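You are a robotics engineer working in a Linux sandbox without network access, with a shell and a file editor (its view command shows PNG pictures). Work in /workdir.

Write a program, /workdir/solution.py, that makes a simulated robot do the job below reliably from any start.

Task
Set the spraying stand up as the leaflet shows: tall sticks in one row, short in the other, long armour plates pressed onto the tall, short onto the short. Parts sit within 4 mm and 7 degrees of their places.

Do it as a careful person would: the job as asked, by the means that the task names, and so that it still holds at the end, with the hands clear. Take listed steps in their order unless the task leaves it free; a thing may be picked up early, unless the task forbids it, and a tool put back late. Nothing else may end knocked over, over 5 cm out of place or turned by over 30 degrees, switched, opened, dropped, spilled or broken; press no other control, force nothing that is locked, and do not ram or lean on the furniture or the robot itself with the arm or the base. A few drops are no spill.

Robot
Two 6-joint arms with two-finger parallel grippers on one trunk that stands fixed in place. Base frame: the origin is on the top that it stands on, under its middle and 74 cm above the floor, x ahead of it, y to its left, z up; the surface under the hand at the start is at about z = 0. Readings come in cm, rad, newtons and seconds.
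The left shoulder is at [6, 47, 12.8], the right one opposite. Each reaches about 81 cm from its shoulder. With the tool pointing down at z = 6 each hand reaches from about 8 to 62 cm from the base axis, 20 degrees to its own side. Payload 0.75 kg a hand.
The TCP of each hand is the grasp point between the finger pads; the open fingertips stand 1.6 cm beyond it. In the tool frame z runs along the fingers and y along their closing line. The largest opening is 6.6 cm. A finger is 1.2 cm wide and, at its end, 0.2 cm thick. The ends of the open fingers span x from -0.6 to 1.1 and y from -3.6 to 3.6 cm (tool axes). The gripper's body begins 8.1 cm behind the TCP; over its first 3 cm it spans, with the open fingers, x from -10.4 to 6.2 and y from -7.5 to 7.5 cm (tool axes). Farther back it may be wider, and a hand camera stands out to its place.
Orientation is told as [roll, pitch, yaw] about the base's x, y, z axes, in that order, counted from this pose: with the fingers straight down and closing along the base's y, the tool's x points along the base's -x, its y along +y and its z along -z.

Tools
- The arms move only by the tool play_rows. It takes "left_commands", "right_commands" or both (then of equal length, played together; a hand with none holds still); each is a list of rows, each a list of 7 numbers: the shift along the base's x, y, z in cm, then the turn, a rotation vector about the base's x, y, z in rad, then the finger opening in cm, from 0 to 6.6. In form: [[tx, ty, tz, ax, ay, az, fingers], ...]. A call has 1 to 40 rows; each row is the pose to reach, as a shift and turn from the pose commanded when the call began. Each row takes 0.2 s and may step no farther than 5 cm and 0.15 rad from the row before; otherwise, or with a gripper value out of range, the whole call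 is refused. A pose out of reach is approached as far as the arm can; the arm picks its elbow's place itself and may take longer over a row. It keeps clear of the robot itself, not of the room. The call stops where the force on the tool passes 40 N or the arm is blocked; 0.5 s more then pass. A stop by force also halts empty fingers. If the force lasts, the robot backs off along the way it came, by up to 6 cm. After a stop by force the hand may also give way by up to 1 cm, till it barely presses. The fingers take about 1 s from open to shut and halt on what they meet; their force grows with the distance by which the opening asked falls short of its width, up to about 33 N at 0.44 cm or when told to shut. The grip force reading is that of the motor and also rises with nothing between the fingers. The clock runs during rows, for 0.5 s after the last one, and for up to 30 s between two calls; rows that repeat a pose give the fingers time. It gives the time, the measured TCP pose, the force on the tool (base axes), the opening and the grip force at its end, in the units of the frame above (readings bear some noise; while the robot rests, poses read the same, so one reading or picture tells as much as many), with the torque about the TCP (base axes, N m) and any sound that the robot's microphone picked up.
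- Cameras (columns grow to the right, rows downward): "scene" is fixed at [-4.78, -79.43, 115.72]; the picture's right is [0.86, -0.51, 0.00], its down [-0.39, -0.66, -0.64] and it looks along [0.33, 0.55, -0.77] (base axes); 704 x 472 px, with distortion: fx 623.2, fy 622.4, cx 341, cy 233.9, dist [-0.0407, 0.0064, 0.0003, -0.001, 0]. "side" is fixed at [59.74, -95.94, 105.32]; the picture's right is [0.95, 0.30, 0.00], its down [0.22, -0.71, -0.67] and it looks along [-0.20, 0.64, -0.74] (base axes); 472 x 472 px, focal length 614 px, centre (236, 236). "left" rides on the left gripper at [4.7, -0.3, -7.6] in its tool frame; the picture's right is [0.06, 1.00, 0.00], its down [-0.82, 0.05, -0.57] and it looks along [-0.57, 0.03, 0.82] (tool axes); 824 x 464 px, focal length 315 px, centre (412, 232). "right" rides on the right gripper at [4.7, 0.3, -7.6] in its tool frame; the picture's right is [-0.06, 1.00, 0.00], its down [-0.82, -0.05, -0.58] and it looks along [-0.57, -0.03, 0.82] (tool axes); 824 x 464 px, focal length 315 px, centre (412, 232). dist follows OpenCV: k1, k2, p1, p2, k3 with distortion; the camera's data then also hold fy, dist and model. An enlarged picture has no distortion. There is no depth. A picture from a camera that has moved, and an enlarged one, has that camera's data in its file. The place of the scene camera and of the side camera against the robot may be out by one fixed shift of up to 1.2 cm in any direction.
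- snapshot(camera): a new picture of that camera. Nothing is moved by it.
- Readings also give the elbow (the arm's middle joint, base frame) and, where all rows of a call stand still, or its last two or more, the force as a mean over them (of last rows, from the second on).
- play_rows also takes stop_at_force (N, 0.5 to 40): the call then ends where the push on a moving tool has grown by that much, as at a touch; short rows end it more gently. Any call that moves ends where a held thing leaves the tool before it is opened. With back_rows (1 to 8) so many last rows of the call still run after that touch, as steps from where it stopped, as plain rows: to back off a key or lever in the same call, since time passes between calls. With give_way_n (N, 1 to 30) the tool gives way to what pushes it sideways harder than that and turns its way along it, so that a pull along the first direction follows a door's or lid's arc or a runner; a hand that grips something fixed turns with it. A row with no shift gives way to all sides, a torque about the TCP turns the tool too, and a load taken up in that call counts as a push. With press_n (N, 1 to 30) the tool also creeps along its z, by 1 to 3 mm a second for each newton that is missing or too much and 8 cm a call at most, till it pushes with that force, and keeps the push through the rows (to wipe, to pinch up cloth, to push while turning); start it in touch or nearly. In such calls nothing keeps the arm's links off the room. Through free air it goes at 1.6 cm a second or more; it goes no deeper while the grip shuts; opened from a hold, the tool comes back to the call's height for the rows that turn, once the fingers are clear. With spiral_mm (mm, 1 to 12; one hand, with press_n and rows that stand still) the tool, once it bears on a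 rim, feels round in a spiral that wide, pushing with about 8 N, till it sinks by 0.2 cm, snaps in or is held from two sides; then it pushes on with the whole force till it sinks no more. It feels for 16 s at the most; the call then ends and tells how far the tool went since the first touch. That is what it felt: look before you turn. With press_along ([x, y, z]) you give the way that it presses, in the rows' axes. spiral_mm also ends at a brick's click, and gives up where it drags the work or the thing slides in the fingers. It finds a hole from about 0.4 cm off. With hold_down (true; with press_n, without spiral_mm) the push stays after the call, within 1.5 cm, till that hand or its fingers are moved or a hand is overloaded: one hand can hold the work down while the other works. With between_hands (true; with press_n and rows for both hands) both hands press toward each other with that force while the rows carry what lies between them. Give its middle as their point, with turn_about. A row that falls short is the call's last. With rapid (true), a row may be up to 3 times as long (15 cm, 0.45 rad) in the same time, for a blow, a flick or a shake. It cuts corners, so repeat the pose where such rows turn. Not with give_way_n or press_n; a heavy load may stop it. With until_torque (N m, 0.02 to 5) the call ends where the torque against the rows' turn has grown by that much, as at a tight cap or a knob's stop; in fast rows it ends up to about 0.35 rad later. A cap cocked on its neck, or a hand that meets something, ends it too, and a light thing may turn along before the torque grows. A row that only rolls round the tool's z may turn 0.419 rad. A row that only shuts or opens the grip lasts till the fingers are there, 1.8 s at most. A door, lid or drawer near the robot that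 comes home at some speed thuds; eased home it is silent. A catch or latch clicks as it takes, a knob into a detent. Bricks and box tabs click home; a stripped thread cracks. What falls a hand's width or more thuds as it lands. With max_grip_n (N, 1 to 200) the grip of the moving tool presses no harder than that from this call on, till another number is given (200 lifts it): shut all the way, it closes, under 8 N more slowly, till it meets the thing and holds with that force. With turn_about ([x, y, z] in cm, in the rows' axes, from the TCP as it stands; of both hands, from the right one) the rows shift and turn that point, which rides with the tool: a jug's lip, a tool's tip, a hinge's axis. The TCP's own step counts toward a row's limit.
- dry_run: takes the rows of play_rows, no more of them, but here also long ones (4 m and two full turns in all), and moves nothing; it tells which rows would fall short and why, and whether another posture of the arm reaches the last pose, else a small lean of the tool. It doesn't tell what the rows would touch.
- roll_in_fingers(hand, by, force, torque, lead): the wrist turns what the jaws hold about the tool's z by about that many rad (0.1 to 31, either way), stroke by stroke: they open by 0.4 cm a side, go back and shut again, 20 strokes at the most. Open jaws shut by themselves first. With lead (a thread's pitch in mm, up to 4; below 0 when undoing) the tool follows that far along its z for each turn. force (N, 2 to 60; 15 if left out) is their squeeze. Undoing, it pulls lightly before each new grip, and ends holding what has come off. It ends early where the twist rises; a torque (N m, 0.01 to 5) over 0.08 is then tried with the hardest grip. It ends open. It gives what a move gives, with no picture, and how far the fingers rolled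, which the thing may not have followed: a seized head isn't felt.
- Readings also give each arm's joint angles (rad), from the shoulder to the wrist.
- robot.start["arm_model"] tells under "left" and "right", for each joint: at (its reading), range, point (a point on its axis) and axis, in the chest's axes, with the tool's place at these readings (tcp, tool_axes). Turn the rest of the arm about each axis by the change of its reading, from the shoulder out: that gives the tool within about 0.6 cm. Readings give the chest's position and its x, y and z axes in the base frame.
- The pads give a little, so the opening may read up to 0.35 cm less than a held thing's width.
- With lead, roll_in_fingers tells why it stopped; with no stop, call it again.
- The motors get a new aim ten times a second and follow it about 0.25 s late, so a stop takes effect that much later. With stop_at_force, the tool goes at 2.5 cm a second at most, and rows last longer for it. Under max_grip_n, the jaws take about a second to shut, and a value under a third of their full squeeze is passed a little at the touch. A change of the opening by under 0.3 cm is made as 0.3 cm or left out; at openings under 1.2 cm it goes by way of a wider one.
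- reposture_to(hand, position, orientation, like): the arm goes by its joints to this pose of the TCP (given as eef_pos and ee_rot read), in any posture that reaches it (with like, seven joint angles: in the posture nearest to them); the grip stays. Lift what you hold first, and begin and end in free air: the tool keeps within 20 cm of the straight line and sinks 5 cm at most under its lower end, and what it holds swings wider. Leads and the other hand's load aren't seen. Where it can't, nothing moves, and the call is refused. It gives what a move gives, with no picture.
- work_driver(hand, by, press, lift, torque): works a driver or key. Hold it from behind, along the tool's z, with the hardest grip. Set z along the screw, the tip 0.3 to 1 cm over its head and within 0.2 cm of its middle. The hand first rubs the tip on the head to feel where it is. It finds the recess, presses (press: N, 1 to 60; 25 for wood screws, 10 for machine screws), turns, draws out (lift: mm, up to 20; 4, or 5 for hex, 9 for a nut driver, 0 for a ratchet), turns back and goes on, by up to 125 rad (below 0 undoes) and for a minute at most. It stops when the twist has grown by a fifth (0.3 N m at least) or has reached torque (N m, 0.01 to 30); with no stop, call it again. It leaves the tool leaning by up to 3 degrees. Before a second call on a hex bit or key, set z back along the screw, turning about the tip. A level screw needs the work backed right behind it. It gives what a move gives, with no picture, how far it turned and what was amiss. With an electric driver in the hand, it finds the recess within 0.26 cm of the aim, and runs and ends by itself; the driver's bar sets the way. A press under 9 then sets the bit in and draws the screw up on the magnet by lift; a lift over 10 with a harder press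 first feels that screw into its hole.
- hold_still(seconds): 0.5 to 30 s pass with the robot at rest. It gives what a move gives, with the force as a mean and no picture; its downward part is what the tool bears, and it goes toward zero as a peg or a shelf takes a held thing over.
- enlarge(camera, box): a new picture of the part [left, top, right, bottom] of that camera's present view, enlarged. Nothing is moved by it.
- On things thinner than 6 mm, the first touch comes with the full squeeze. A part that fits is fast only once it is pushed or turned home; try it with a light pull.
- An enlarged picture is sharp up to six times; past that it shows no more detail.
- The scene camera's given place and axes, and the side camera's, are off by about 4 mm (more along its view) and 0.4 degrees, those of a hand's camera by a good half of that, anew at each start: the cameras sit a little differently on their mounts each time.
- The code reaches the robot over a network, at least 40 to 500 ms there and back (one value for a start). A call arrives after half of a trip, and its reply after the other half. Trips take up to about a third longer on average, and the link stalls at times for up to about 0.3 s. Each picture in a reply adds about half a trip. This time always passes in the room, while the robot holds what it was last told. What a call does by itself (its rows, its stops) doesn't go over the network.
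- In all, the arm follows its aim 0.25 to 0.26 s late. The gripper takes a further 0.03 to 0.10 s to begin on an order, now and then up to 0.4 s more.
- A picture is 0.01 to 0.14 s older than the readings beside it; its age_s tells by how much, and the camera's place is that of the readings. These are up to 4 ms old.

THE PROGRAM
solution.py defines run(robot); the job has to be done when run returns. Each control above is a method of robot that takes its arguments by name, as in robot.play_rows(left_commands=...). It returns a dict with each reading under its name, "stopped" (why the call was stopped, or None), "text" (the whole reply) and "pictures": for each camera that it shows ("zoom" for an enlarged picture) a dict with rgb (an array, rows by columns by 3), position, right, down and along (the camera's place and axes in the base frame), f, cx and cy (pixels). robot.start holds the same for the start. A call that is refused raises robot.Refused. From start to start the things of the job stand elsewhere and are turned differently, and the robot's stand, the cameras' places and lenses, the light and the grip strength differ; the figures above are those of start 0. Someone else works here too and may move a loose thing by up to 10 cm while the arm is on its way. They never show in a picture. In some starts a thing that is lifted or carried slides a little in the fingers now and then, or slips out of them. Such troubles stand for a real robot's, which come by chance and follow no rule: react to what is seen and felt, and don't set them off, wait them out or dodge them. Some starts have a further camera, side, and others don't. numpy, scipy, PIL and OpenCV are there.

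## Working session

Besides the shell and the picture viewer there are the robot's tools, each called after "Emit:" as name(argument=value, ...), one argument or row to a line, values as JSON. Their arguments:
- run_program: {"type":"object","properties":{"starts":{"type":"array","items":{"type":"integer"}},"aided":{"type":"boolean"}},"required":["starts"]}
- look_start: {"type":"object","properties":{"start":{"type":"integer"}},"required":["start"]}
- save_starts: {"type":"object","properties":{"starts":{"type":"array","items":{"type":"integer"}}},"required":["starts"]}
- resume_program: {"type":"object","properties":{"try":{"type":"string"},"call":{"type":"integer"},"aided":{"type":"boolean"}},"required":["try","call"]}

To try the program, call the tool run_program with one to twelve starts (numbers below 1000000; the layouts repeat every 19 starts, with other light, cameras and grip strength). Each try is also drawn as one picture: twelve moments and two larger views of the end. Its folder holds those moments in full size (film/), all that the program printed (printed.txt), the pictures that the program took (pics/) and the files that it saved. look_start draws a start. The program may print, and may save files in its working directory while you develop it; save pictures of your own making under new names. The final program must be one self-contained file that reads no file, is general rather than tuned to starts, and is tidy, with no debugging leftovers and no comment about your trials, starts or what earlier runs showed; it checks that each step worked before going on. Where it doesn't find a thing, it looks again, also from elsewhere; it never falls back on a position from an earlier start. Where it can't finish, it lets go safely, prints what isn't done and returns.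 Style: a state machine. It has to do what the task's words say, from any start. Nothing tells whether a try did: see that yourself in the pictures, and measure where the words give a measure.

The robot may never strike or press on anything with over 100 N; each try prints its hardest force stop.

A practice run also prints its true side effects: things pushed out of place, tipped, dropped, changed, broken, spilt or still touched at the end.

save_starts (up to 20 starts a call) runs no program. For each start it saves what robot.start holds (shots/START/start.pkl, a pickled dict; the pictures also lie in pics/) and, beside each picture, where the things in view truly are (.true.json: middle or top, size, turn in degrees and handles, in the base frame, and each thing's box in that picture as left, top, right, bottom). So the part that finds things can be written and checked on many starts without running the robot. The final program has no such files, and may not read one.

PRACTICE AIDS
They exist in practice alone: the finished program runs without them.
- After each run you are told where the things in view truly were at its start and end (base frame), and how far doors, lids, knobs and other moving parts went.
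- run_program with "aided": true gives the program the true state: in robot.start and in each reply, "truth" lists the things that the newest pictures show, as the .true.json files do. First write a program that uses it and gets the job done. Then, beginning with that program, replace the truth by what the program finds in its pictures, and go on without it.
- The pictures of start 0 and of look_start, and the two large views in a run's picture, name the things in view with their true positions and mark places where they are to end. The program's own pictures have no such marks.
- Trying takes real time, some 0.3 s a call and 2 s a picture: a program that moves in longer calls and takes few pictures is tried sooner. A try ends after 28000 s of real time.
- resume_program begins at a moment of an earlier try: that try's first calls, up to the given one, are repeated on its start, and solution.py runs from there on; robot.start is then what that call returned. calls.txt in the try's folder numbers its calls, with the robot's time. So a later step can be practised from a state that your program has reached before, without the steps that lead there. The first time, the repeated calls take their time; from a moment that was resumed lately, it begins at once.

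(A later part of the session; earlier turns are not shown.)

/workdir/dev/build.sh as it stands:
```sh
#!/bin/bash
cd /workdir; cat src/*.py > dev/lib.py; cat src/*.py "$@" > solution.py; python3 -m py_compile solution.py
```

```bash
cd /workdir; cat dev/lv.py dev/dbg.py dev/stop.py dev/g2.py dev/ed.py; cat src/30_view.py
```

```text
import pickle,numpy as np,sys,cv2,json,time
sys.path.insert(0,'/workdir/dev')
from lib import *
np.set_printoptions(precision=2,suppress=True,linewidth=200)
def mkview(e):
    v=View(e['p'],e['bal']);v.T=e['T'];v.tool=e['tool'];v.raw=e['p']['rgb'];v.tag=e.get('tag','');v.e=e
    if e['p']['f']<400: v.hide_fingers(e['opening'])
    return v
def load(run): return pickle.load(open(f'/workdir/runs/{run}/log.pkl','rb'))
def sheet(ims,n=2,scale=1,name='z'):
    ims=list(ims)
    while len(ims)%n: ims.append(ims[0]*0)
    im=np.vstack([np.hstack(ims[i:i+n]) for i in range(0,len(ims),n)])
    if scale!=1: im=cv2.resize(im,None,fx=scale,fy=scale,interpolation=cv2.INTER_AREA)
    cv2.imwrite(f'/workdir/v/{name}.png',im[:,:,::-1])
def drawbox(im,v,T,half,col=(0,255,0),k=1,o=(0,0)):
    import itertools
    C=np.array(list(itertools.product((-1,1),repeat=3)))
    for i in range(8):
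        for j in range(i):
            if np.abs(C[i]-C[j]).sum()==2:
                p=(v.project(apply(T,np.linspace(C[i],C[j],12)*half))-o+0.5)*k-0.5;p=p[np.isfinite(p).all(1)&(np.abs(p)<5000).all(1)]
                if len(p)>1: cv2.polylines(im,[(p*16).astype(np.int32)],False,col,1,cv2.LINE_AA,4)
def truth(s):
    import re
    out=[];on=False
    for l in open('/workdir/v/a1.txt'):
        if l.startswith('start'): on=int(l.split()[1])==s%19;continue
        if on:
            m=re.match(r'\s*(\w+) .*?(\w+) (\[.*?\]) (\[.*?\]) (\S+) (\S+)',l);out.append((m[1]+' '+m[2],np.array(eval(m[3])),float(m[5]),float(m[6]),eval(m[4])))
    return out
def mkworld(L):
    S=L[-1]['stand'];cal=Calibration(('left','right'),np.r_[S[:2,3],np.arctan2(S[1,0],S[0,0])])
    return World(cal,L[0]['mat'],[(6,47,0),(6,-47,0)])
KINDS={k.name:k for k in STEPS}
def load2(run):
    import glob,os
    L=load(run);P=sorted((f for f in glob.glob(f'/workdir/runs/{run}/pics/*.png') if not os.path.basename(f).startswith('000')),key=lambda f:int(os.path.basename(f).split('_')[0]))
    assert len(P)>=len(L),(len(P),len(L))
    for e,f in zip(L,P): e['file']=f
    return L
def view2(e):
    p=json.load(open(e['file'][:-3]+'json'));p['rgb']=cv2.imread(e['file'])[:,:,::-1]
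    v=View(p,e['bal']);v.T=e['T'];v.tool=e['tool'];v.raw=np.ascontiguousarray(p['rgb']);v.e=e;v.marks=e['marks'];v.hide_fingers(e['opening']);v.blend_label(e['mat']);return v
class FakeArm:
    def __init__(s,y): s.kin=type('K',(),dict(shoulder=np.array([6,y,12.8])))
def world2(e,parts=True):
    S=e['stand'];cal=Calibration(('left','right'),np.r_[S[:2,3],np.arctan2(S[1,0],S[0,0])])
    w=World(cal,e['mat'],[FakeArm(47),FakeArm(-47)]);w.racks={KINDS[k]:r for k,r in e['racks'].items()};w.leaflet=e['leaflet']
    if parts:
        w.loose=[Part(KINDS[k],T) for k,T in e['loose']];w.mounted={(KINDS[k],i):Part(KINDS[k],w.seat(KINDS[k],i)) for k,i in e['mounted']}
    return w
def to_true(e,start):
    T=truth(start);m=np.mean([t[1][:2] for t in T if 'stick' in t[0]],0)-[8.65,0]
    return flat_pose(*m,0)@inv(e['mat'])
def tname(t): n=t['name'].split();return n[0]+' '+n[-1]
def crop_draw(v,centre,half,k,draw):
    c=v.project(centre);o=np.maximum((c-half).astype(int),0);im=np.zeros((2*half,2*half,3),np.uint8);a=v.raw[o[1]:o[1]+2*half,o[0]:o[0]+2*half];im[:a.shape[0],:a.shape[1]]=a
    im=cv2.resize(im,None,fx=k,fy=k,interpolation=cv2.INTER_CUBIC)
    def dots(P,col):
        for p in v.project(P):
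            if np.isfinite(p).all(): cv2.circle(im,tuple(((p-o+.5)*k-.5).round().astype(int)),1,col,-1)
    draw(dots);return im
def outline_pts(kind,T,v): return apply(T,kind.outline(apply(inv(T),v.eye))[0])

def plot(x,y,c=None,xr=None,yr=None,title='',w=300,h=300):
    x,y=np.asarray(x,float),np.asarray(y,float);xr=xr or (np.nanmin(x),np.nanmax(x)+1e-9);yr=yr or (np.nanmin(y),np.nanmax(y)+1e-9)
    im=np.full((h,w,3),255,np.uint8);X=lambda v:int((v-xr[0])/(xr[1]-xr[0])*(w-1));Y=lambda v:int((yr[1]-v)/(yr[1]-yr[0])*(h-1))
    for v in np.linspace(*yr,9): cv2.line(im,(0,Y(v)),(w,Y(v)),(220,220,220))
    cv2.line(im,(X(0),0),(X(0),h),(150,150,150));cv2.line(im,(0,Y(0)),(w,Y(0)),(150,150,150));cv2.rectangle(im,(0,0),(w-1,h-1),(0,0,0))
    c=np.zeros(len(x)) if c is None else np.asarray(c,float);c=(c-c.min())/(np.ptp(c)+1e-9)
    for a,b,k in zip(x,y,c):
        if np.isfinite(a+b): cv2.circle(im,(X(a),Y(np.clip(b,*yr))),2,(int(255*k),60,int(255-255*k)),-1)
    cv2.putText(im,f'{title} y{yr[0]:.3g}..{yr[1]:.3g}',(4,14),0,0.45,(0,0,0),1,cv2.LINE_AA);return im
class FakeRobot:
    def __init__(s,n): s.start=pickle.load(open(f'/workdir/shots/{n%19}/start.pkl','rb'))
def world3(e,st):
    """world with real arms at a log entry"""
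    w=world2(e);w.calibration.x=e['x'].copy();r=FakeRobot(st);w.arms=[Arm(r,h,w.calibration) for h in('left','right')]
    for a in w.arms: a.q=a.kin.inverse(pose(a.kin.shoulder+(27,0,11),tool_rotation(0,10*DEG)))
    a=w.arms[e['arm']=='right'];a.q=e['q'];a.opening=e['opening'];return w,a
def yl(T):
    z=T[:3,2];y=T[:3,1];h=np.arctan2(-y[0],y[1]);d=np.array([np.cos(h),np.sin(h),0]);return f'{h/DEG:.0f}/{np.arctan2(z@d,-z[2])/DEG:.0f}'


import pickle,time,traceback,builtins
np.set_printoptions(precision=2,suppress=True,linewidth=200)
class Spy:
    def __init__(s,robot): s.r=robot; s.calls=[]; s.start=robot.start; s.Refused=robot.Refused; s.last=robot.start
    def __getattr__(s,n):
        f=getattr(s.r,n)
        def g(**k):
            r=f(**k); s.last=r; s.calls.append((n,k,{a:b for a,b in r.items() if a not in('pictures','text')})); return r
        return g
class DevJob(Job):
    STOP=None
    def __init__(s,robot):
        super().__init__(robot);s.log=[];s.f=open('trace.txt','w');s.state=None;s.t0=time.time()
    def note(s,*a): builtins.print(*a,file=s.f,flush=True)
    def step(s,state):
        s.state=state;t=time.process_time();n=len(s.robot.calls)
        new=super().step(state)
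        x=''
        if state is State.CHOOSE and new is State.APPROACH:
            l=s.leg;x=f'{l.arm.name} {l.part.kind.name} {l.part.centre} up{l.part.T[2,:3]} w{l.width} -> {l.place.mount[1] if l.place.mount else l.place.T[:3,3]} cost {l.cost:.1f} z{(l.part.T@l.grasp)[:3,2]}'
        if state in(State.ORIENT,State.SEARCH) and s.world: x=str([s.world.missing(k) for k in STEPS])
        if s.hold and hasattr(s.hold,'fit'): x+=f' hold {s.hold.T[:3,3]} found {s.hold.fit.found:.2f} seen {s.hold.fit.seen:.2f} miss {np.array(s.miss())}'
        if state is State.CHECK and s.place.mount in s.world.mounted: x=str(offset(s.world.seat(*s.place.mount),s.world.mounted[s.place.mount].T)*[1,1,1,57,57,57])+str(s.world.mounted[s.place.mount].home)
        s.note(f"{state.name}>{new.name} call {n}-{len(s.robot.calls)} look {len(s.log)} t {s.robot.last.get('t')} cpu {time.process_time()-t:.1f} {x}")
        if s.STOP and s.STOP(s): return State.FINISH
        return new
    def look(s):
        v=super().look();w=s.world;h=s.hold
        s.log.append(dict(state=s.state.name,call=len(s.robot.calls),arm=s.arm.name,T=v.T,tool=v.tool,q=s.arm.q,opening=s.arm.opening,marks=v.marks,stand=w.calibration.stand,mat=w.mat,bal=s.balance[s.arm.name],
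            racks={k.name:r for k,r in w.racks.items()},leaflet=w.leaflet,loose=[(p.kind.name,p.T) for p in w.loose],mounted=[(k.name,i) for k,i in w.mounted],hold=h and (h.kind.name,h.T,h.width),
            target=s.leg and (s.leg.part.kind.name,s.leg.part.T),truth=s.robot.last.get('truth'),x=w.calibration.x.copy()))
        return v
def run(robot):
    global print
    job=DevJob(Spy(robot));count=[0]
    def print(*a):
        job.note('##',*a)
        if isinstance(a[0],str) and a[0].startswith(('Could','Not','The')):
            count[0]+=1
            if count[0]<5 or not a[0].startswith('Could'): builtins.print(str(a[0])[:150])
    try: job.run()
    except Exception: builtins.print(traceback.format_exc()[-700:]);job.note(traceback.format_exc())
    finally:
        pickle.dump(job.log,open('log.pkl','wb'));pickle.dump(job.robot.calls,open('calls.pkl','wb'));job.f.close()
        builtins.print('real',round(time.time()-job.t0),'cpu',round(time.process_time()),'troubles',job.troubles)
Job.MAX_TROUBLES=12
from lv import *
L=load2(sys.argv[1]);sheet([cv2.putText(cv2.imread(L[int(i)]['file'])[:,:,::-1].copy(),f"{i} {L[int(i)]['state']}",(5,25),0,0.9,(255,0,255),2) for i in sys.argv[2:]],3,0.55)
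def sub(p,*pairs):
    p='/workdir/'+p;s=open(p).read()
    for a,b in zip(pairs[::2],pairs[1::2]):
        assert s.count(a)==1,(p,a,s.count(a))
        s=s.replace(a,b)
    open(p,'w').write(s)
def between(p,a,b,new):
    p='/workdir/'+p;s=open(p).read();i=s.index(a);j=s.index(b,i+1);open(p,'w').write(s[:i]+new+s[j:])
# ---------------------------------------------------------------- pictures

# Log colour ratios (red / green, blue / green), counted from the plates' grey.
CHROMA = {"mat": (-0.375, 0.40), "wood": (0.195, -0.28), "grey": (0.0, 0.0),
          "red": (0.96, -0.19), "yellow": (0.33, -1.10)}


def log_colours(rgb):
    logs = np.log(cv2.GaussianBlur(rgb.astype(np.float32), (0, 0), 0.8) + 4)
    return np.dstack([logs[..., 0] - logs[..., 1], logs[..., 2] - logs[..., 1], logs[..., 1]])


def white_balance(rgb):
    """A camera's colour cast and exposure, from the blue of the mat."""
    logs = log_colours(rgb)
    blue = (logs[..., 1] - logs[..., 0] > 0.35) & (logs[..., 2] > np.log(45))
    if blue.mean() < 0.01:
        return None
    return (np.median(logs[blue], 0) - [*CHROMA["mat"], 0]).astype(np.float32)


def sample(image, pixels):
    """Bilinear values of an image at an array of pixel positions; bytes count from 0 to 1."""
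    flat = np.nan_to_num(pixels.reshape(-1, 2), nan=-9.0).clip(-9, 9999).astype(np.float32)
    padded = np.pad(flat, ((0, -len(flat) % 512 + 512), (0, 0))).reshape(-1, 512, 2)
    values = cv2.remap(image, padded, None, cv2.INTER_LINEAR) / np.float32(255 if image.dtype == np.uint8 else 1)
    return values.reshape((-1,) + image.shape[2:])[:len(flat)].reshape(pixels.shape[:-1] + image.shape[2:])


def grown(mask, pixels):
    kernel = np.ones((2 * abs(pixels) + 1,) * 2, np.uint8)
    return cv2.dilate(mask, kernel) if pixels > 0 else cv2.erode(mask, kernel)


class View:
    """One picture, with its camera's pose T and its pixels sorted by colour."""

    def __init__(self, picture, balance):
        self.T = camera_pose(picture)
        self.f, self.centre = picture["f"], np.array([picture["cx"], picture["cy"]]) - PIXEL_CENTRE
        rgb = np.ascontiguousarray(picture["rgb"])
        if "dist" in picture:
            given = np.array([[self.f, 0, self.centre[0]], [0, picture["fy"], self.centre[1]], [0, 0, 1]])
            plain = np.array([[self.f, 0, self.centre[0]], [0, self.f, self.centre[1]], [0, 0, 1]])
            rgb = cv2.undistort(rgb, given, np.array(picture["dist"], float), None, plain)
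        self.rgb = (cv2.GaussianBlur(rgb.astype(np.float32), (0, 0), 0.6) * 256).astype(np.uint16)
        logs = log_colours(rgb) - balance
        a, b, light = cv2.split(logs)
        lit, shade = ramp(light, -1.5, -1.1), ramp(light, -0.8, -1.3)
        grey = (ramp(b - a, -0.33, -0.21) * ramp(b - a, 0.42, 0.26) * ramp(np.abs(a + b), 0.3, 0.2)
                * ramp(light, -0.75, -0.45))
        masks = {
            "mat": ramp(b - a, 0.38, 0.55) * lit,
            "wood": ramp(np.hypot(a - 0.22, b + 0.32), 0.24, 0.16) * lit,
            "grey": grey,
            "white": grey * ramp(light, -0.1, 0.2),
            "dark": ramp(light, -0.6, -0.8),
            "red": ramp(a + 0.1 * shade, 0.45, 0.65) * ramp(a + b, 0.15, 0.35),
            "yellow": ramp(-b, 0.52, 0.66) * ramp(-b - a, 0.2, 0.34),
            "free": np.pad(np.ones(np.array(a.shape) - 4), 2),
        }
        self.masks = {name: (mask * 255).astype(np.uint8) for name, mask in masks.items()}
        self.tool = None

    @property
    def eye(self):
        return self.T[:3, 3]

    def blank(self):
        return np.zeros_like(self.masks["free"])

    def silhouette(self, points, image=None):
        """Paints the convex hull of these points, as far as they lie before the camera."""
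        image = self.blank() if image is None else image
        pixels = self.project(points)
        pixels = pixels[np.isfinite(pixels).all(1)]
        if len(pixels) > 2:
            cv2.fillConvexPoly(image, cv2.convexHull(pixels.round().astype(np.int32)), 255)
        return image

    def hide_fingers(self, opening):
        cover = self.blank()
        for side in (-1, 1):
            self.silhouette(apply(self.tool, finger_corners(opening, side)), cover)
        near = grown(cover, 10) * (self.masks["dark"] > 127)
        self.masks["free"] = np.pad(~grown(grown(cover, -5) | near, 1)[2:-2, 2:-2], 2)

    def blend_label(self, mat):
        """Counts the mat's white label, with its letters, as mat: what lies on it is less bright."""
        corners = apply(mat, LABEL)
        area = (grown(self.silhouette(corners), 1) > 0) & (self.masks["free"] > 0)
        if area.any():
            light = np.log(self.rgb[..., 1] / np.float32(256) + 4)
            paper = (area & (light > np.percentile(light[area], 85) - 0.07)).astype(np.uint8)
            size = int(min(0.22 * self.scale_at(corners.mean(0)), 8)) + 1
            paper = grown(grown(paper, size + 1), -size) > 0
            self.masks["grey"][paper], self.masks["mat"][paper] = 0, 255

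    def cropped(self, centre, radius):
        """The part of the view that shows this ball, or None."""
        depth = (centre - self.eye) @ self.T[:3, 2]
        if depth < 2:
            return None
        pixel, size = self.project(centre), np.array(self.rgb.shape[1::-1])
        reach = radius * self.f * np.linalg.norm(centre - self.eye) / depth ** 2 + 12
        low, high = (np.clip(pixel + sign * reach, 0, size).astype(int) for sign in (-1, 1))
        if np.any(high - low < 12):
            return None
        crop, window = copy.copy(self), np.s_[low[1]:high[1], low[0]:high[0]]
        crop.centre, crop.rgb = self.centre - low, self.rgb[window].copy()
        crop.masks = {name: mask[window].copy() for name, mask in self.masks.items()}
        return crop

    def pixel_grid(self, step):
        height, width = self.rgb.shape[:2]
        return np.stack(np.meshgrid(np.arange(0, width, step), np.arange(0, height, step)), -1)

    def scale_at(self, point):
        """Pixels for each cm."""
        return self.f / max((point - self.eye) @ self.T[:3, 2], 1.0)

    def project(self, points):
        local = (np.asarray(points, float) - self.eye) @ self.T[:3, :3]
        depth = np.where(local[..., 2:] > 0.5, local[..., 2:], np.nan)
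        return local[..., :2] / depth * self.f + self.centre

    def rays(self, pixels):
        xy = (np.asarray(pixels, float) - self.centre) / self.f
        return np.concatenate([xy, np.ones(xy.shape[:-1] + (1,))], -1) @ self.T[:3, :3].T

    def on_level(self, pixels, z):
        rays = self.rays(pixels)
        return self.eye + rays * (z - self.eye[2]) / np.minimum(rays[..., 2:], -1e-3)

    def colour_at(self, name, points):
        return sample(self.masks[name], self.project(points))

    def shows(self, points):
        return self.colour_at("free", points) > 0.99

    def _normals(self, points, outward, tangents):
        """Pixels of edge points, the edges' normals there, and how these pixels follow a shift."""
        pixels = self.project(points)
        along = unit(self.project(points + 0.01 * tangents) - pixels)
        normals = along[:, ::-1] * [1, -1]
        if outward is not None:
            normals *= np.sign(np.sum((self.project(points + 0.01 * outward) - pixels) * normals, 1))[:, None]
        return pixels, along, normals

    def gradient(self, points, normals):
        """Pixels moved along the normals for each cm that the points are shifted."""
        local = (points - self.eye) @ self.T[:3, :3]
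        rows = np.c_[normals, -np.sum(normals * local[:, :2], 1) / local[:, 2]]
        return (rows * self.f / local[:, 2:]) @ self.T[:3, :3].T

    def contrast(self, points, tangents, reach):
        """How plainly, from 0 to 1, the picture has an edge within reach of each point."""
        pixels, _, normals = self._normals(points, None, tangents)
        line = pixels[:, None] + np.arange(-reach - 1.5, reach + 1.6, 0.5)[:, None] * normals[:, None]
        logs = np.log(sample(self.rgb, line) / 256 + 12)
        return ramp(np.linalg.norm(logs[:, 6:] - logs[:, :-6], axis=2).max(1), 0.1, 0.35)

    def trace(self, points, tangents, outward, colour, reach, stray=0.0):
        """Seeks near each point an edge of this colour or, with outward None, a bright line on it.

        An edge of any other colour counts by the share stray.
        Returns which points found one, their normals and the pixels where they found it.
        """
        pixels, along, normals = self._normals(points, outward, tangents)
        steps = np.arange(-reach - 3, reach + 3.01, 0.5)
        line = pixels[:, None] + steps[:, None] * normals[:, None]
        free = sample(self.masks["free"], line)
        mask = sample(self.masks[colour], line)
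        profile = sum(sample(self.rgb, line + s * along[:, None]) for s in (-1.5, 0, 1.5)) / (3 * 256)
        inner, outer = np.roll(mask, 5, 1), np.roll(mask, -5, 1)
        if outward is None:
            logs = np.log(profile[..., 0] + profile[..., 1] + 10)
            strength = (gaussian_filter1d(logs, 1.5, 1) - gaussian_filter1d(logs, 5.0, 1)) / 0.012
            gate = inner * outer
        else:
            strength = np.linalg.norm(gaussian_filter1d(profile, 1.5, 1, order=1), axis=2) / 2.0
            gate = np.maximum(np.maximum(inner, np.roll(mask, 3, 1)) * (1 - 0.7 * outer), stray)
            strength = strength ** 0.5
        peaks = (strength >= np.roll(strength, 1, 1)) & (strength > np.roll(strength, -1, 1))
        score = strength * gate * peaks * np.roll(free, 4, 1) * np.roll(free, -4, 1)
        score = np.nan_to_num(score * (np.abs(steps) <= reach) * (1 - 0.35 * (steps / reach) ** 2))
        best = np.clip(score.argmax(1), 1, len(steps) - 2)
        index = np.arange(len(points))
        before, top, after = (strength[index, best + k] for k in (-1, 0, 1))
        fine = np.clip((after - before) / np.maximum(2 * (2 * top - before - after), 1e-6), -0.5, 0.5)
        found = score[index, best] > 0.8
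        return found, normals[found], (pixels + (steps[best] + 0.5 * fine)[:, None] * normals)[found]


def robust_weights(residuals, scale):
    return 1 / (1 + (residuals / scale) ** 2) ** 2


def segment(a, b, step):
    """Evenly spread points on a line, and its direction at each."""
    a, b = np.asarray(a, float), np.asarray(b, float)
    count = max(1, round(np.linalg.norm(b - a) / step))
    points = a + ((np.arange(count) + 0.5) / count)[:, None] * (b - a)
    return points, np.tile(unit(b - a), (count, 1))


def circle(centre, radius, count):
    """Points on a level circle, with its tangents and outward directions."""
    angles = np.arange(count) * 2 * np.pi / count
    outward = np.c_[np.cos(angles), np.sin(angles), np.zeros(count)]
    return centre + radius * outward, np.cross(EZ, outward), outward


def stacked(pieces):
    return [np.concatenate(column) for column in zip(*pieces)]
```

```bash
cd /workdir; cat src/25_arm.py src/70_plan.py src/80_hold.py
```

```text
# -------------------------------------------------------------------- arms

WIDE_OPEN = 6.6
FINGER_TIP = 1.65
# Cross-sections of a finger in tool axes: z, x from, x to, gap behind the pad, thickness.
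FINGER = np.array([[FINGER_TIP, -0.35, 0.7, 0.0, 0.2], [0.0, -1.0, 0.95, 0.05, 0.9], [-2.0, -2.0, 1.45, 0.2, 1.8],
                   [-4.6, -3.2, 2.5, 0.4, 2.7], [-5.6, -3.0, 2.4, 0.4, 2.7]])
# Balls that cover the rest of the hand, in tool axes: x, y, z, radius.
HAND_BODY = np.array([[x, y, -8.6, 1.7] for x in (-1.4, 1.4) for y in np.linspace(-6.3, 6.3, 8)]
                     + [[4.8, y, -8.7, 1.9] for y in (-0.7, 0.7)] + [[3.2, 0, -11.0, 2.2]]
                     + [[x, 0, -11.7, 3.0] for x in (-4.5, -7.3, -10.0)]
                     + [[0, y, -12.0, 3.3] for y in (-2, 2)] + [[0, 0, -16.0, 3.5], [0, 0, -20.0, 4.0]])


def finger_corners(opening, side, sections=FINGER):
    return np.array([[x, side * (opening / 2 + y), z]
                     for z, x0, x1, y0, y1 in sections for x in (x0, x1) for y in (y0, y1)])


def finger_skin():
    """Small balls spread over the surface of the shut finger on the +y side."""
    balls = []
    for z in (FINGER_TIP, 1.0, 0.3, -0.5, -1.3, -2.2, -3.3, -4.6, -6.2):
        x0, x1, y0, y1 = (np.interp(-z, -FINGER[:, 0], FINGER[:, k]) for k in range(1, 5))
        balls += [[x, y, z, 0.2 * ramp(-z, 0, 4)]
                  for x in np.linspace(x0, x1, int((x1 - x0) / 1.3) + 2) for y in (y0, y1)]
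    return np.array(balls)


FINGER_SKIN = finger_skin()


def hand_balls(opening):
    finger = FINGER_SKIN + [0, opening / 2, 0, 0]
    return np.vstack([finger, finger * [1, -1, 1, 1], HAND_BODY])


class Arm:
    """One arm: where its hand truly is, and moves that allow for the joints' friction and give."""
    FRICTION = np.array([2.5, 10.5, 7.5, 3.0, 3.0, 2.5]) * 1e-3
    STICKING = np.array([0, 1, 1, 0, 0, 0])
    STIFFNESS = np.array([90, 280, 340, 60, 220, 50]) * 100.0

    def __init__(self, robot, name, calibration):
        self.robot, self.name, self.calibration = robot, name, calibration
        start = robot.start
        self.kin = Kinematics(start["arm_model"][name], np.array(start["chest position"]))
        self.side = np.sign(self.kin.shoulder[1])
        self.grip = WIDE_OPEN
        self.snaps = self.looks = 0
        self.read(start)
        self.eye = inv(self.kin.forward(self.q)) @ camera_pose(start["pictures"][name])
        self.command = self.q_seen = self.q

    def read(self, reply):
        angles = Rotation.from_euler("xyz", reply[self.name + "_ee_rot"]).as_matrix()
        q = self.kin.inverse(pose(reply[self.name + "_eef_pos"], angles @ tool_rotation(0)))
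        joints = np.array(reply[self.name + "_joint angles"])[Kinematics.MOVING]
        self.q = (q + joints) / 2 if np.all(np.abs(q - joints) < 0.02) else joints
        self.opening = reply[self.name + "_opening"]
        self.snaps += "snap" in str(reply.get("heard", ""))

    def read_camera(self, camera):
        """Takes the joints' state from a picture's camera pose, and averages the camera's place on the hand."""
        self.looks += 1
        if self.looks < 6:
            self.eye = nudged(self.eye, offset(self.eye, inv(self.kin.forward(self.q)) @ camera) / (self.looks + 1))
        q = self.kin.inverse(camera @ inv(self.eye))
        self.q = q if np.all(np.abs(q - self.q) < 0.02) else self.q
        self.calibration.forget_play(self.name, self.q - self.q_seen)
        self.q_seen = self.q

    def _bias(self, q, errors):
        C = Calibration
        return errors[..., C.OFFSET] + errors[..., C.PLAY] + errors[..., C.SAG] * self.kin.gravity_arms(q)

    def tool_at(self, q, errors=None):
        """The true tool pose at these joint readings."""
        errors = self.calibration.errors(self.name) if errors is None else errors
        T = self.kin.forward(q + self._bias(q, errors))
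        T[..., :3, 3] += errors[..., Calibration.BASE]
        return T

    def camera_in_tool(self, errors=None):
        errors = self.calibration.errors(self.name) if errors is None else errors
        return nudged(self.eye, errors[Calibration.EYE])

    @property
    def tool(self):
        return self.tool_at(self.q)

    def joints_for(self, T):
        """The joint readings at which the tool truly has the poses T."""
        errors = self.calibration.errors(self.name)
        q = self.kin.inverse(shifted(np.asarray(T), -errors[Calibration.BASE]))
        return q - self._bias(q - errors[Calibration.OFFSET], errors)

    def bones(self, q):
        """The true tool poses, and the places of shoulder, elbow and wrist."""
        errors = self.calibration.errors(self.name)
        tools, points, _ = self.kin.chain(q + self._bias(q, errors))
        return shifted(tools, errors[Calibration.BASE]), points[..., [1, 2, 4], :] + errors[Calibration.BASE]

    def play(self, commands):
        """Sends joint commands as rows; returns why the call stopped, or None."""
        origin, poses = self.kin.forward(self.command), self.kin.forward(commands)
        rows = np.c_[poses[:, :3, 3] - origin[:3, 3], rotvec(poses[:, :3, :3] @ origin[:3, :3].T),
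                     np.full(len(poses), self.grip)]
        reply = self.robot.play_rows(**{self.name + "_commands": rows.tolist()})
        self.read(reply)
        stopped = reply["stopped"] or next((reply[key] for key in reply if "out of reach" in key), None)
        self.command = self.q if stopped else commands[-1]
        return stopped

    def run(self, commands):
        for part in np.array_split(np.array(commands), -(-len(commands) // 22)):
            stopped = self.play(part)
            if stopped:
                raise Trouble(f"the {self.name} arm was stopped: {stopped}")

    def _eased(self, a, b, speed):
        """Joint commands from a to b, gentle at both ends and within the limits of a row."""
        poses = self.kin.forward(np.linspace(a, b, 21))
        shift = np.linalg.norm(np.diff(poses[:, :3, 3], axis=0), axis=1).max() * 20
        turn = np.linalg.norm(rotvec(poses[1:, :3, :3] @ poses[:-1, :3, :3].swapaxes(1, 2)), axis=1).max() * 20
        count = max(1, int(np.ceil(max(shift / speed, turn / 0.135))))
        pace = np.ones(1) if count == 1 else np.r_[0.5, np.ones(count - 1), 0.5]
        return list(a + (np.cumsum(pace) / pace.sum())[:, None] * (b - a))

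    def move(self, waypoints, speed=4.0):
        """Moves through joint waypoints, each command leading its goal by the joint's friction."""
        if not np.all(np.isfinite(waypoints)):
            raise Trouble(f"a pose is out of the {self.name} arm's reach")
        start = q = self.q
        lead, commands = self.command - q, []
        for goal in waypoints:
            command = q + lead
            lead = lead + (np.sign(goal - q) * self.FRICTION - lead) * ramp(np.abs(goal - q), 0.0008, 0.003)
            commands += self._eased(command, goal + lead, speed)
            q = goal
        lead = lead * self.STICKING
        self.run(commands + commands[-1:] + [q + lead])
        lag = np.clip(self.command - self.q, -self.FRICTION, self.FRICTION)
        self.command = self.q + np.where(np.abs(q - start) > 0.015, lead, lag)

    def glide(self, T, speed=1.5):
        """Moves the tool straight to the pose T."""
        start, way = self.tool, offset(self.tool, T)
        count = int(np.ceil(max(np.linalg.norm(way[:3]) / 1.5, np.linalg.norm(way[3:]) / 0.1, 1)))
        self.move(self.joints_for([nudged(start, way * k / count) for k in range(1, count + 1)]), speed)

    def _levers(self, point):
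        """How a point of the tool moves with each joint."""
        tool, pivots, axes = self.kin.chain(self.q)
        return np.cross(axes, apply(tool, point) - pivots).T

    def _sidestep(self, point, target):
        """The change, in the joints that stick least, that brings a point of the tool plumb over target."""
        ease = np.array([1.0, 0.0, 0.0, 1.5, 2.0, 0.0])
        J = self._levers(point)[:2] * ease
        return ease * (J.T @ np.linalg.solve(J @ J.T + 9 * np.eye(2), (target - apply(self.tool, point))[:2]))

    def trim(self, point, target, tolerance=0.1):
        for _ in range(3):
            if np.linalg.norm((target - apply(self.tool, point))[:2]) > tolerance:
                self.move([self.q + self._sidestep(point, target)], speed=1.0)

    def creep(self, point, target, stride=0.5):
        """Takes a point of the tool up or down to target in short steps that keep it plumb; stops if held up."""
        way, stalls = np.sign(target[2] - apply(self.tool, point)[2]), 0
        while stalls < 2:
            height = apply(self.tool, point)[2]
            left = way * (target[2] - height)
            if left < 0.12:
                break
            step = left / np.ceil(left / stride)
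            here, there = self.joints_for([self.tool, shifted(self.tool, way * step * EZ)])
            self.move([self.q + there - here + 0.8 * self._sidestep(point, target)], speed=0.6)
            stalls += way * (apply(self.tool, point)[2] - height) < 0.3 * step

    def settle(self, T, point, speed=1.0):
        """Glides to the pose T and brings a point of the tool to its place there; returns the miss."""
        target = apply(T, point)
        for _ in range(2):
            self.glide(T, speed)
            if abs(apply(self.tool, point)[2] - target[2]) < 0.12:
                break
        self.trim(point, target)
        return np.linalg.norm(apply(self.tool, point) - target)

    def push(self, point, forces):
        """Presses down with a point of the tool, by each force in turn, without letting it wander sideways."""
        tool, start, levers = self.kin.forward(self.q), apply(self.tool, point), self._levers(point)
        aside = np.zeros(2)
        for force in forces:
            gone = apply(self.tool, point) - start
            aside = aside - 0.5 * gone[:2]
            give = -levers[2] * force / self.STIFFNESS
            command = (self.kin.inverse(shifted(tool, np.r_[aside, gone[2]]))
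                       + give + np.tanh(give / self.FRICTION) * self.FRICTION)
            self.run([(command + self.command) / 2, command, command])
            yield force

    def relax(self):
        self.run(self._eased(self.command, self.q, 1.5))

        self.grip = float(min(opening, WIDE_OPEN))
        self.run([self.command] * 3)


# ----------------------------------------------------------------- planning

BACK_OFF, LIFT = 5.0, 3.2
MARGINS, MARGIN_COSTS = (0.75, 0.4, 0.25), (0.0, 0.5, 2.0)


def corridor(tools):
    """Round each grasp: the poses that the open hand passes, then those of the laden one."""
    return np.array([tools, backed(tools, BACK_OFF / 2), backed(tools, BACK_OFF),
                     shifted(tools, LIFT / 2 * EZ), shifted(tools, LIFT * EZ)])


class Room:
    """The free space round one arm."""

    def __init__(self, world, arm, without=None):
        self.arm = arm
        grounds = world.grounds()
        table, (mat, half) = grounds[:2]
        self.floor = Solids([table, (mat, np.add(half, (0.25, 0.25, 0)))])
        self.things = Solids(grounds[2:] + world.fixtures() + world.part_boxes(without))
        self.guards = Solids(world.guards())

    def gaps(self, q, balls):
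        """For each posture, how far these balls of the hand keep from the floor and from all else."""
        tools, joints = self.arm.bones(q)
        elbow, wrist = joints[..., 1:2, :], joints[..., 2:, :]
        centres, as_read = (balls[:, :3] @ T[..., :3, :3].swapaxes(-1, -2) + T[..., None, :3, 3]
                            for T in (tools, self.arm.kin.forward(q)))
        forearm = wrist + np.array([[0.2], [0.4], [0.6]]) * (elbow - wrist)
        jutting = (balls[:, 3] > 1) & (np.hypot(balls[:, 0], balls[:, 1]) > 4)
        own = np.linalg.norm(centres[..., jutting, None, :] - forearm[..., None, :, :], axis=-1).min(-1)
        own = np.minimum((own - balls[jutting, 3] - 2.5).min(-1), (self.guards.distance(as_read) - balls[:, 3]).min(-1) + 0.7)
        others = np.minimum((self.things.distance(centres) - balls[:, 3]).min(-1),
                            self.things.distance(forearm).min(-1) - 3.5)
        return (self.floor.distance(centres) - balls[:, 3]).min(-1), np.minimum(others, own)

    def strain(self, tools, widths):
        """What it costs the arm to take these grasps, as if nothing stood in the way; inf where it can't."""
        tilt = np.arccos(np.clip(-tools[..., 2, 2], -1, 1))
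        use = tilt < 63 * DEG
        cost = np.full(use.shape, np.inf)
        if use.any():
            tips = np.vstack([finger_corners(0, side, FINGER[:1]) for side in (-1, 1)])
            spread = np.broadcast_to(widths, use.shape)[use, None, None] / 2 + MARGINS[1]
            tips = tips + spread * np.outer(np.repeat([-1, 1], 4), EY)
            tips = tips @ tools[use][:, :3, :3].swapaxes(1, 2) + tools[use][:, None, :3, 3]
            use[use] = self.floor.distance(tips).min(-1) > 0.06
        if use.any():
            q = self.arm.joints_for(corridor(tools[use])[::2])
            comfort = self.arm.kin.comfort(q).min(0)
            total = (1.5 * ramp(comfort, 0.35, 0.0) ** 2 + 0.15 * np.abs(q[0, :, 3]) + 0.1 * np.abs(q[0, :, 5])
                     + 2.5 * ramp(tilt[use], 22 * DEG, 63 * DEG) ** 2)
            cost[use] = np.where(comfort > 0.03, total, np.inf)
        return cost

    def crowding(self, tools, width):
        """What the things near the hand add to the cost of these grasps, and how far to open for each."""
        def gap(q, opening):
            floor, others = self.gaps(q, hand_balls(opening))
            return np.minimum(np.where(floor > 0.03, 8 * floor, -1), others).min(0)

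        q = self.arm.joints_for(corridor(tools))
        openings = np.minimum(width + 2 * np.array(MARGINS), WIDE_OPEN)
        gaps = np.minimum([gap(q[:3], opening) for opening in openings], gap(q[3:], width))
        costs = 2.5 * ramp(gaps, 1.4, 0.2) ** 2 + 16 * ramp(gaps, 0.25, -0.15) + np.c_[list(MARGIN_COSTS)]
        costs[~(gaps > -0.15)] = np.inf
        return costs.min(0), openings[costs.argmin(0)]

    def opening_for(self, tool, width):
        """How far to open for this one grasp; None if it can't be taken."""
        if np.isfinite(self.strain(tool[None], width)[0]):
            costs, openings = self.crowding(tool[None], width)
            if np.isfinite(costs[0]):
                return openings[0]
        return None

    def _leeway(self, waypoints, balls):
        """By how much a path keeps the distance that is asked of it, and its least distance."""
        pieces = [np.linspace(a, b, int(np.abs(b - a).max() / 0.03) + 2) for a, b in zip(waypoints, waypoints[1:])]
        q = np.vstack(pieces)
        floor, others = self.gaps(q, balls)
        gaps = np.minimum(floor, others)
        way = 8 * np.r_[0, np.cumsum(np.abs(np.diff(q, axis=0)).max(1))]
        asked = np.minimum(np.minimum(gaps[0] + way, gaps[-1] + way[-1] - way) - 0.25, 2.0)
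< truncated lines 297-305 >
...5], q[5]] for q in (start, goal)]
        yield from ([start + a * up, goal + b * up] for a, b in lifts)
        yield from ([start + a * up, *ends, goal + b * up] for a, b in lifts)
        for _ in range(300):
            shares = np.sort(random.uniform(-0.3, 1.3, (2, 6)).clip(0, 1), 0)
            vias = start + shares * (goal - start) + random.normal(0, 0.15, (2, 6)) + random.uniform(0, 0.4) * up
            if kin.comfort(vias).min() > 0.03:
                yield [start + random.uniform(0, 0.15) * up, *vias, goal + random.uniform(0, 0.15) * up]

    def path(self, goal, balls):
        """Joint waypoints from where the arm is to the posture goal, or None."""
        start, best = self.arm.q, (-np.inf, None)
        if self.arm.kin.comfort(goal) < 0:
            return None
        for count, detour in enumerate(self._detours(start, goal)):
            waypoints = [start, *detour, goal]
            leeway, least = self._leeway(waypoints, balls)
            if least > -0.3 and leeway > best[0]:
                best = leeway, [b for a, b in zip(waypoints, waypoints[1:]) if np.any(a != b)] or [goal]
            if best[0] >= -0.01 * max(count - 30, 0):
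                break
        return best[1]


class Reach:
    """What it costs each arm to hold a part with each grasp in one place; crowding is added when asked for."""
    UNCHECKED = 0.1

    def __init__(self, rooms, kind, place, grasps, settling=(0,)):
        self.rooms, self.place, self.grasps = rooms, place, grasps
        poses, extras = [], []
        for roll in settling:
            tipped = place.T @ pose(rotation=rot(EX * roll))
            rise = (np.abs(tipped[2, :3]) - np.abs(place.T[2, :3])) @ kind.half
            poses += list(shifted(tipped, rise * EZ) @ kind.SYMMETRIES)
            extras += [0.8 * (roll != 0)] * len(kind.SYMMETRIES)
        self.poses = np.array(poses)
        self.tools = self.poses[:, None] @ grasps.tools
        self.costs = np.array([room.strain(self.tools, grasps.widths) for room in rooms]) + np.c_[extras]
        if place.in_hole or place.mount:
            self.costs[..., ~grasps.firm] = np.inf
        self.best = self.costs.min(1) + self.UNCHECKED
        self.choices = {}

    def shun(self, part):
        """Makes a part dearer by its failures, and most of all the grasps like those that failed."""
        self.costs += 1.5 * part.failures
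        for arm, tool in part.failed_grasps:
            cosines = (np.einsum("...ij,ij->...", self.tools[..., :3, :3], tool[:3, :3]) - 1) / 2
            index = [room.arm for room in self.rooms].index(arm)
            self.costs[index] += 4 * ramp(np.arccos(cosines.clip(-1, 1)), 40 * DEG, 5 * DEG)
        self.best = self.costs.min(1) + self.UNCHECKED

    def check(self, arm, grasp):
        """Works out the true cost; tells whether it was known before."""
        if (arm, grasp) in self.choices:
            return True
        costs = self.costs[arm, :, grasp]
        order = np.argsort(costs)[:max(1, min(12, np.isfinite(costs).sum()))]
        self.best[arm, grasp], self.choices[arm, grasp] = np.inf, None
        if np.isfinite(costs[order[0]]):
            crowding, openings = self.rooms[arm].crowding(self.tools[order, grasp], self.grasps.widths[grasp])
            k = np.argmin(costs[order] + crowding)
            self.best[arm, grasp] = costs[order[k]] + crowding[k]
            self.choices[arm, grasp] = self.poses[order[k]], openings[k]
        return False


@dataclass
class Leg:
    """One transfer of a part: by which arm and grasp (the tool in the part's axes), and where to."""
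    cost: float
    arm: Arm
    part: Part
    grasp: np.ndarray
    width: float
    opening: float
    place: Place


class Planner:
    """Finds the cheapest way for parts of one kind to their places, by way of resting places if need be."""
    LEG_COST = 2.0

    def __init__(self, world, kind, parts):
        self.world, self.kind, self.arms = world, kind, world.arms
        self.rooms = [Room(world, arm) for arm in self.arms]
        self.sources = []
        for part in parts:
            rooms = [Room(world, arm, part) for arm in self.arms]
            self.sources.append(Reach(rooms, kind, Place(part.T, part=part), kind.grasps))
            self.sources[-1].shun(part)
        self.stages = None

    def _stage(self):
        places = self.world.resting_places(self.kind)
        self.stages = [(Reach(self.rooms, self.kind, place, self.kind.grasps, self.kind.SETTLING),
                        Reach(self.rooms, self.kind, place, self.kind.grasps)) for place in places]

    def _cheapest(self, goals, stages):
        """The cheapest chain of (reach, arm, grasp) by the costs as they are known so far, and its cost."""
        takes, puts = self.sources + [take for _, take in stages], goals + [put for put, _ in stages]
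        take = np.array([reach.best for reach in takes]) + self.kind.grasps.costs + self.LEG_COST
        put = np.array([reach.best for reach in puts])
        to_go = np.r_[np.zeros(len(goals)), np.full(len(stages), np.inf)]
        for _ in range(4):
            held = put + to_go[:, None, None]
            totals = (take + held.min(0)).reshape(len(takes), -1)
            to_go[len(goals):] = totals[len(self.sources):].min(1)
        index = totals[:len(self.sources)].min(1).argmin()
        cost, chain = totals[index].min(), []
        while np.isfinite(cost):
            arm, grasp = np.unravel_index(totals[index].argmin(), put.shape[1:])
            target = held[:, arm, grasp].argmin()
            chain += [(takes[index], arm, grasp), (puts[target], arm, grasp)]
            if target < len(goals):
                break
            index = target - len(goals) + len(self.sources)
        return cost, chain

    def _settled(self, goals, stages):
        while True:
            cost, chain = self._cheapest(goals, stages)
            if all([reach.check(arm, grasp) for reach, arm, grasp in chain]):
                return cost, chain

    def route(self, places, direct=False):
        """The first leg of the cheapest way to any of these places, or None."""
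        if not self.sources or not places:
            return None
        goals = [Reach(self.rooms, self.kind, place, self.kind.grasps) for place in places]
        cost, chain = self._settled(goals, [])
        if cost > 2 * self.LEG_COST + 1 and not direct:
            if self.stages is None:
                self._stage()
            cost, chain = self._settled(goals, [stage for stage in self.stages
                                                if all(np.linalg.norm(stage[0].place.T[:2, 3] - place.T[:2, 3]) > 1
                                                       for place in places if place.mount)])
        if not chain:
            return None
        (source, arm, grasp), (target, _, _) = chain[:2]
        taken, opening = source.choices[arm, grasp]
        part, grasps = source.place.part, self.kind.grasps
        return Leg(cost, self.arms[arm], part, inv(part.T) @ taken @ grasps.tools[grasp],
                   grasps.widths[grasp], opening, target.place)


def find_handle(world, part, T):
    """A leg that takes a mounted plate by its sides as if it had the pose T, or None."""
    grasps, place = part.kind.grasps, Place(T, in_hole=True)
    reach = Reach([Room(world, arm, part) for arm in world.arms], part.kind, place, grasps)
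    reach.shun(part)
    while True:
        arm, grasp = np.unravel_index(np.argmin(reach.best + grasps.costs), reach.best.shape)
        if np.isinf(reach.best[arm, grasp]):
            return None
        if reach.check(arm, grasp):
            taken, opening = reach.choices[arm, grasp]
            return Leg(reach.best[arm, grasp], world.arms[arm], part, inv(T) @ taken @ grasps.tools[grasp],
                       grasps.widths[grasp], opening, place)


def find_drops(world, hold):
    """Tool poses, the best first, that bring a part down on a free spot of the mat, however it is held."""
    turns = np.array([pose(rotation=tool_rotation(yaw * DEG, lean * DEG))
                      for yaw in range(0, 360, 30) for lean in range(-50, 51, 10)])
    balls = hold.balls()
    lowest = (turns[:, 2, :3] @ balls[:, :3].T - balls[:, 3]).min(1)
    middles = turns[:, :3, :3] @ hold.T[:3, 3]
    room, drops = Room(world, hold.arm), []
    for spot in world.free_spots(hold.kind):
        tools = shifted(turns, np.c_[spot[:2] - middles[:, :2], MAT_TOP + 0.15 - lowest])
        costs = room.strain(tools, hold.width) + 3 * (middles[:, 2] - lowest)
        usable = np.flatnonzero(np.isfinite(costs))
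        if len(usable):
            costs[usable] += room.crowding(tools[usable], hold.width)[0]
            drops += [(costs[k], tools[k]) for k in np.argsort(costs)[:3] if np.isfinite(costs[k])]
    return [tool for _, tool in sorted(drops, key=lambda drop: drop[0])]


def find_vantage(world, points, weights, at_work, random):
    """The arm and the tool pose from which most of these weighted points show, or None."""
    count, solids, best = 400, world.solids(), (0.0, None)
    targets = points[random.choice(len(points), count, p=weights / weights.sum())]
    tools = np.array([pose(target, tool_rotation(random.uniform(-np.pi, np.pi), random.uniform(-15, 40) * DEG))
                      for target in targets])
    for arm in world.arms:
        camera = arm.camera_in_tool()
        aims = apply(camera, np.outer(random.uniform(16, 25, count), unit((0, -0.3, 1))))
        poses = shifted(tools, -np.einsum("nij,nj->ni", tools[:, :3, :3], aims))
        q = arm.joints_for(poses)
        use = arm.kin.comfort(q) > 0.1
        poses, q, cameras = poses[use], q[use], poses[use] @ camera
        x, y, z = np.moveaxis((points - cameras[:, None, :3, 3]) @ cameras[:, :3, :3], -1, 0)
        clear_of_fingers = (y < -0.15 * z) | (np.abs(x) < 0.28 * z)
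        worth = weights * ramp(z, 55, 20) * (np.abs(x) < 1.15 * z) * (np.abs(y) < 0.65 * z) * clear_of_fingers
        worth *= (1 + 0.3 * (arm is at_work)) / (1 + 0.08 * np.abs(q - arm.q).max(-1, keepdims=True))
        ranking = np.argsort(-worth.sum(1))[:40]
        if len(ranking):
            roomy = np.minimum(*Room(world, arm).gaps(q[ranking], hand_balls(WIDE_OPEN))) > 1.8
            for k in ranking[roomy][:12]:
                eye = cameras[k, :3, 3]
                score = np.sum(worth[k] * (solids.hit(eye, points - eye) > 0.95))
                best = max(best, (score, (arm, poses[k])), key=lambda entry: entry[0])
    return best[1]


# ------------------------------------------------------- a part in the fingers

class Hold:
    """A part between the fingers; T is its pose in the tool's axes."""
    PADS = pose((0.15, 0, 0.9))

    def __init__(self, arm, part, width):
        self.arm, self.part, self.kind, self.width = arm, part, part.kind, width
        self.T = inv(arm.tool) @ part.T
        self.T[1, 3] = 0.0
        if isinstance(self.kind, Stick):
            axis = unit(self.T[:3, 2] * [1, 0, 1])
            self.T[:3, :3] = np.c_[np.cross(EY, axis), EY, axis]
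            self.pinch = apply(self.T, apply(inv(self.T), self.PADS[:3, 3]) * EZ)
        self.taken = self.T
        self.attempts = 0

    @property
    def lost(self):
        return self.arm.opening < 0.6

    @property
    def square(self):
        """Whether the opening is what the part's width lets expect."""
        return abs(self.arm.opening + 0.12 - self.width) < 0.14

    @property
    def firm(self):
        """Whether the part is held so that it can be mounted."""
        return isinstance(self.kind, Stick) or (abs(self.T[1, 1]) > np.cos(7 * DEG) and self.T[2, 2] < -0.5
                                                and abs(apply(inv(self.T), self.PADS[:3, 3])[0]) < 1.0)

    @property
    def foot(self):
        """The middle of the part's underside, in the tool's axes."""
        return apply(self.T, -self.kind.half * EZ)

    def balls(self):
        own = np.c_[apply(self.T, self.kind.balls[:, :3]), self.kind.balls[:, 3]]
        return np.vstack([hand_balls(self.width), own])

    def _fit_stick(self, view):
        """A stick slides along itself and swings about the pads: its coloured run tells how far."""
        kind = self.kind
        across, _, along = apply(inv(self.T), self.pinch)
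        start, pinch = view.tool @ self.T @ pose(across * EX), along * EZ
        pivot = fit_pose(kind, start, [view], start @ pose(pinch), (1e-3, 0.25, 1e-3, 3 * DEG, 1e-3, 1e-3),
                         (0.3, 0.15)).T @ pose(pinch)
        turns, slides = (grid.ravel() for grid in np.meshgrid(np.arange(-40, 40.1, 1) * DEG, np.arange(-3, 3, 0.1)))
        depths = np.array([-0.4, -0.2, -0.1, 0.1, 0.2, 0.4, 0.8, 1.5])
        front = np.sign(apply(inv(pivot), view.eye)[0]) * 0.4
        probes = np.array([(front, y, z) for y in (-0.45, 0.45) for z in np.r_[kind.low + depths, kind.high - depths]])
        points = apply(pivot, (probes - pinch + slides[:, None, None] * EZ) @ rot(np.outer(turns, EY)).swapaxes(1, 2))
        wrong = np.where(view.shows(points), np.abs(view.colour_at(kind.colour, points) - np.tile(depths > 0, 4)), 0.15)
        k = np.argmin(wrong.sum(1) + 0.6 * np.abs(slides) + 3 * np.abs(turns))
        frame = pivot @ pose(rotation=rot(EY * turns[k]))
        sigma = (0.2, 0.25, 0.5, 3 * DEG, 10 * DEG, 1e-3)
        return fit_pose(kind, frame @ pose(slides[k] * EZ - pinch), [view], frame, sigma, (0.25, 0.12, 0.12))

    def _fit_plate(self, view):
        pads = view.tool @ self.PADS
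        askew = 1.5 * DEG if self.square else 15 * DEG
        sigma = (0.25, 0.1 if self.square else 0.25, 0.25, askew, 8 * DEG, askew)

        def fitted(step):
            start = nudged(pads, np.array(step, float)) @ inv(self.PADS) @ self.taken
            return fit_pose(self.kind, start, [view], pads, sigma, (0.4, 0.2, 0.1))

        fit = fitted([0] * 6)
        if fit.found < 0.9:
            steps = [(x, 0, z, 0, turn * DEG, 0) for x in (-0.7, 0, 0.7) for z in (-0.7, 0, 0.7)
                     for turn in (-25, 0, 25)]
            other = max(map(fitted, steps), key=lambda fit: fit.found * fit.seen)
            if other.found * other.seen > fit.found * fit.seen + 0.15:
                fit, self.taken = other, inv(view.tool) @ other.T
        return fit

    def measure(self, view, world):
        """Fits the part's pose in the fingers anew, and hides it in the view; tells whether it showed."""
        whole = copy.copy(view)
        whole.masks = dict(view.masks, free=np.pad(~view.blank()[2:-2, 2:-2], 2))
        sight = world.sight(whole, apply(view.tool, self.T[:3, 3]), self.kind.half.max() + 4) or whole
        self.fit = fit = self._fit_stick(sight) if isinstance(self.kind, Stick) else self._fit_plate(sight)
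        if fit.found > 0.5:
            self.T = inv(view.tool) @ fit.T
        box = apply(view.tool @ self.T, CORNERS * (self.kind.half + 0.3))
        view.masks["free"] = view.masks["free"] & ~view.silhouette(box)
        return fit.found > 0.5
```

```bash
cd /workdir/dev; ./build.sh >/dev/null; head -30 ../runs/018_start22/trace.txt | cut -c1-170; python g2.py 018_start22 12 13 14 15 16 17 18 19 20
```

```text
ORIENT>CHOOSE call 0-28 look 12 t None cpu 17.2 [0, 1, 0, 1]
CHOOSE>SEARCH call 28-28 look 12 t None cpu 0.0 
SEARCH>CHOOSE call 28-30 look 13 t None cpu 1.1 [0, 1, 0, 1]
CHOOSE>SEARCH call 30-30 look 13 t None cpu 0.0 
SEARCH>CHOOSE call 30-32 look 14 t None cpu 1.6 [0, 1, 0, 1]
CHOOSE>SEARCH call 32-32 look 14 t None cpu 0.0 
SEARCH>CHOOSE call 32-34 look 15 t None cpu 0.3 [0, 1, 0, 1]
CHOOSE>SEARCH call 34-34 look 15 t None cpu 0.0 
SEARCH>CHOOSE call 34-37 look 16 t None cpu 1.6 [0, 1, 0, 1]
CHOOSE>SEARCH call 37-37 look 16 t None cpu 0.0 
SEARCH>CHOOSE call 37-42 look 17 t None cpu 1.4 [0, 1, 0, 1]
CHOOSE>SEARCH call 42-42 look 17 t None cpu 0.0 
SEARCH>CHOOSE call 42-44 look 18 t None cpu 0.3 [0, 1, 0, 1]
CHOOSE>SEARCH call 44-44 look 18 t None cpu 0.0 
SEARCH>CHOOSE call 44-46 look 19 t None cpu 1.2 [0, 1, 0, 1]
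CHOOSE>SEARCH call 46-46 look 19 t None cpu 0.0 
SEARCH>CHOOSE call 46-48 look 20 t None cpu 0.3 [0, 1, 0, 1]
CHOOSE>SEARCH call 48-48 look 20 t None cpu 0.0 
SEARCH>CHOOSE call 48-50 look 21 t None cpu 1.0 [0, 1, 0, 1]
CHOOSE>SEARCH call 50-50 look 21 t None cpu 0.0 
SEARCH>CHOOSE call 50-52 look 22 t None cpu 0.7 [0, 1, 0, 1]
CHOOSE>SEARCH call 52-52 look 22 t None cpu 0.0 
SEARCH>CHOOSE call 52-54 look 23 t None cpu 0.5 [0, 1, 0, 1]
CHOOSE>SEARCH call 54-54 look 23 t None cpu 0.0 
SEARCH>CHOOSE call 54-56 look 24 t None cpu 0.4 [0, 1, 0, 1]
CHOOSE>SEARCH call 56-56 look 24 t None cpu 0.0 
SEARCH>CHOOSE call 56-58 look 25 t None cpu 1.2 [0, 1, 0, 1]
CHOOSE>SEARCH call 58-58 look 25 t None cpu 0.0 
SEARCH>CHOOSE call 58-60 look 26 t None cpu 1.5 [0, 1, 0, 1]
CHOOSE>APPROACH call 60-60 look 26 t None cpu 2.1 left tall stick [44.41 19.13  6.18] up[-0.    0.01  1.  ] w1.2 -> 0 cost 3.1 z[ 0.46  0.27 -0.85]
```

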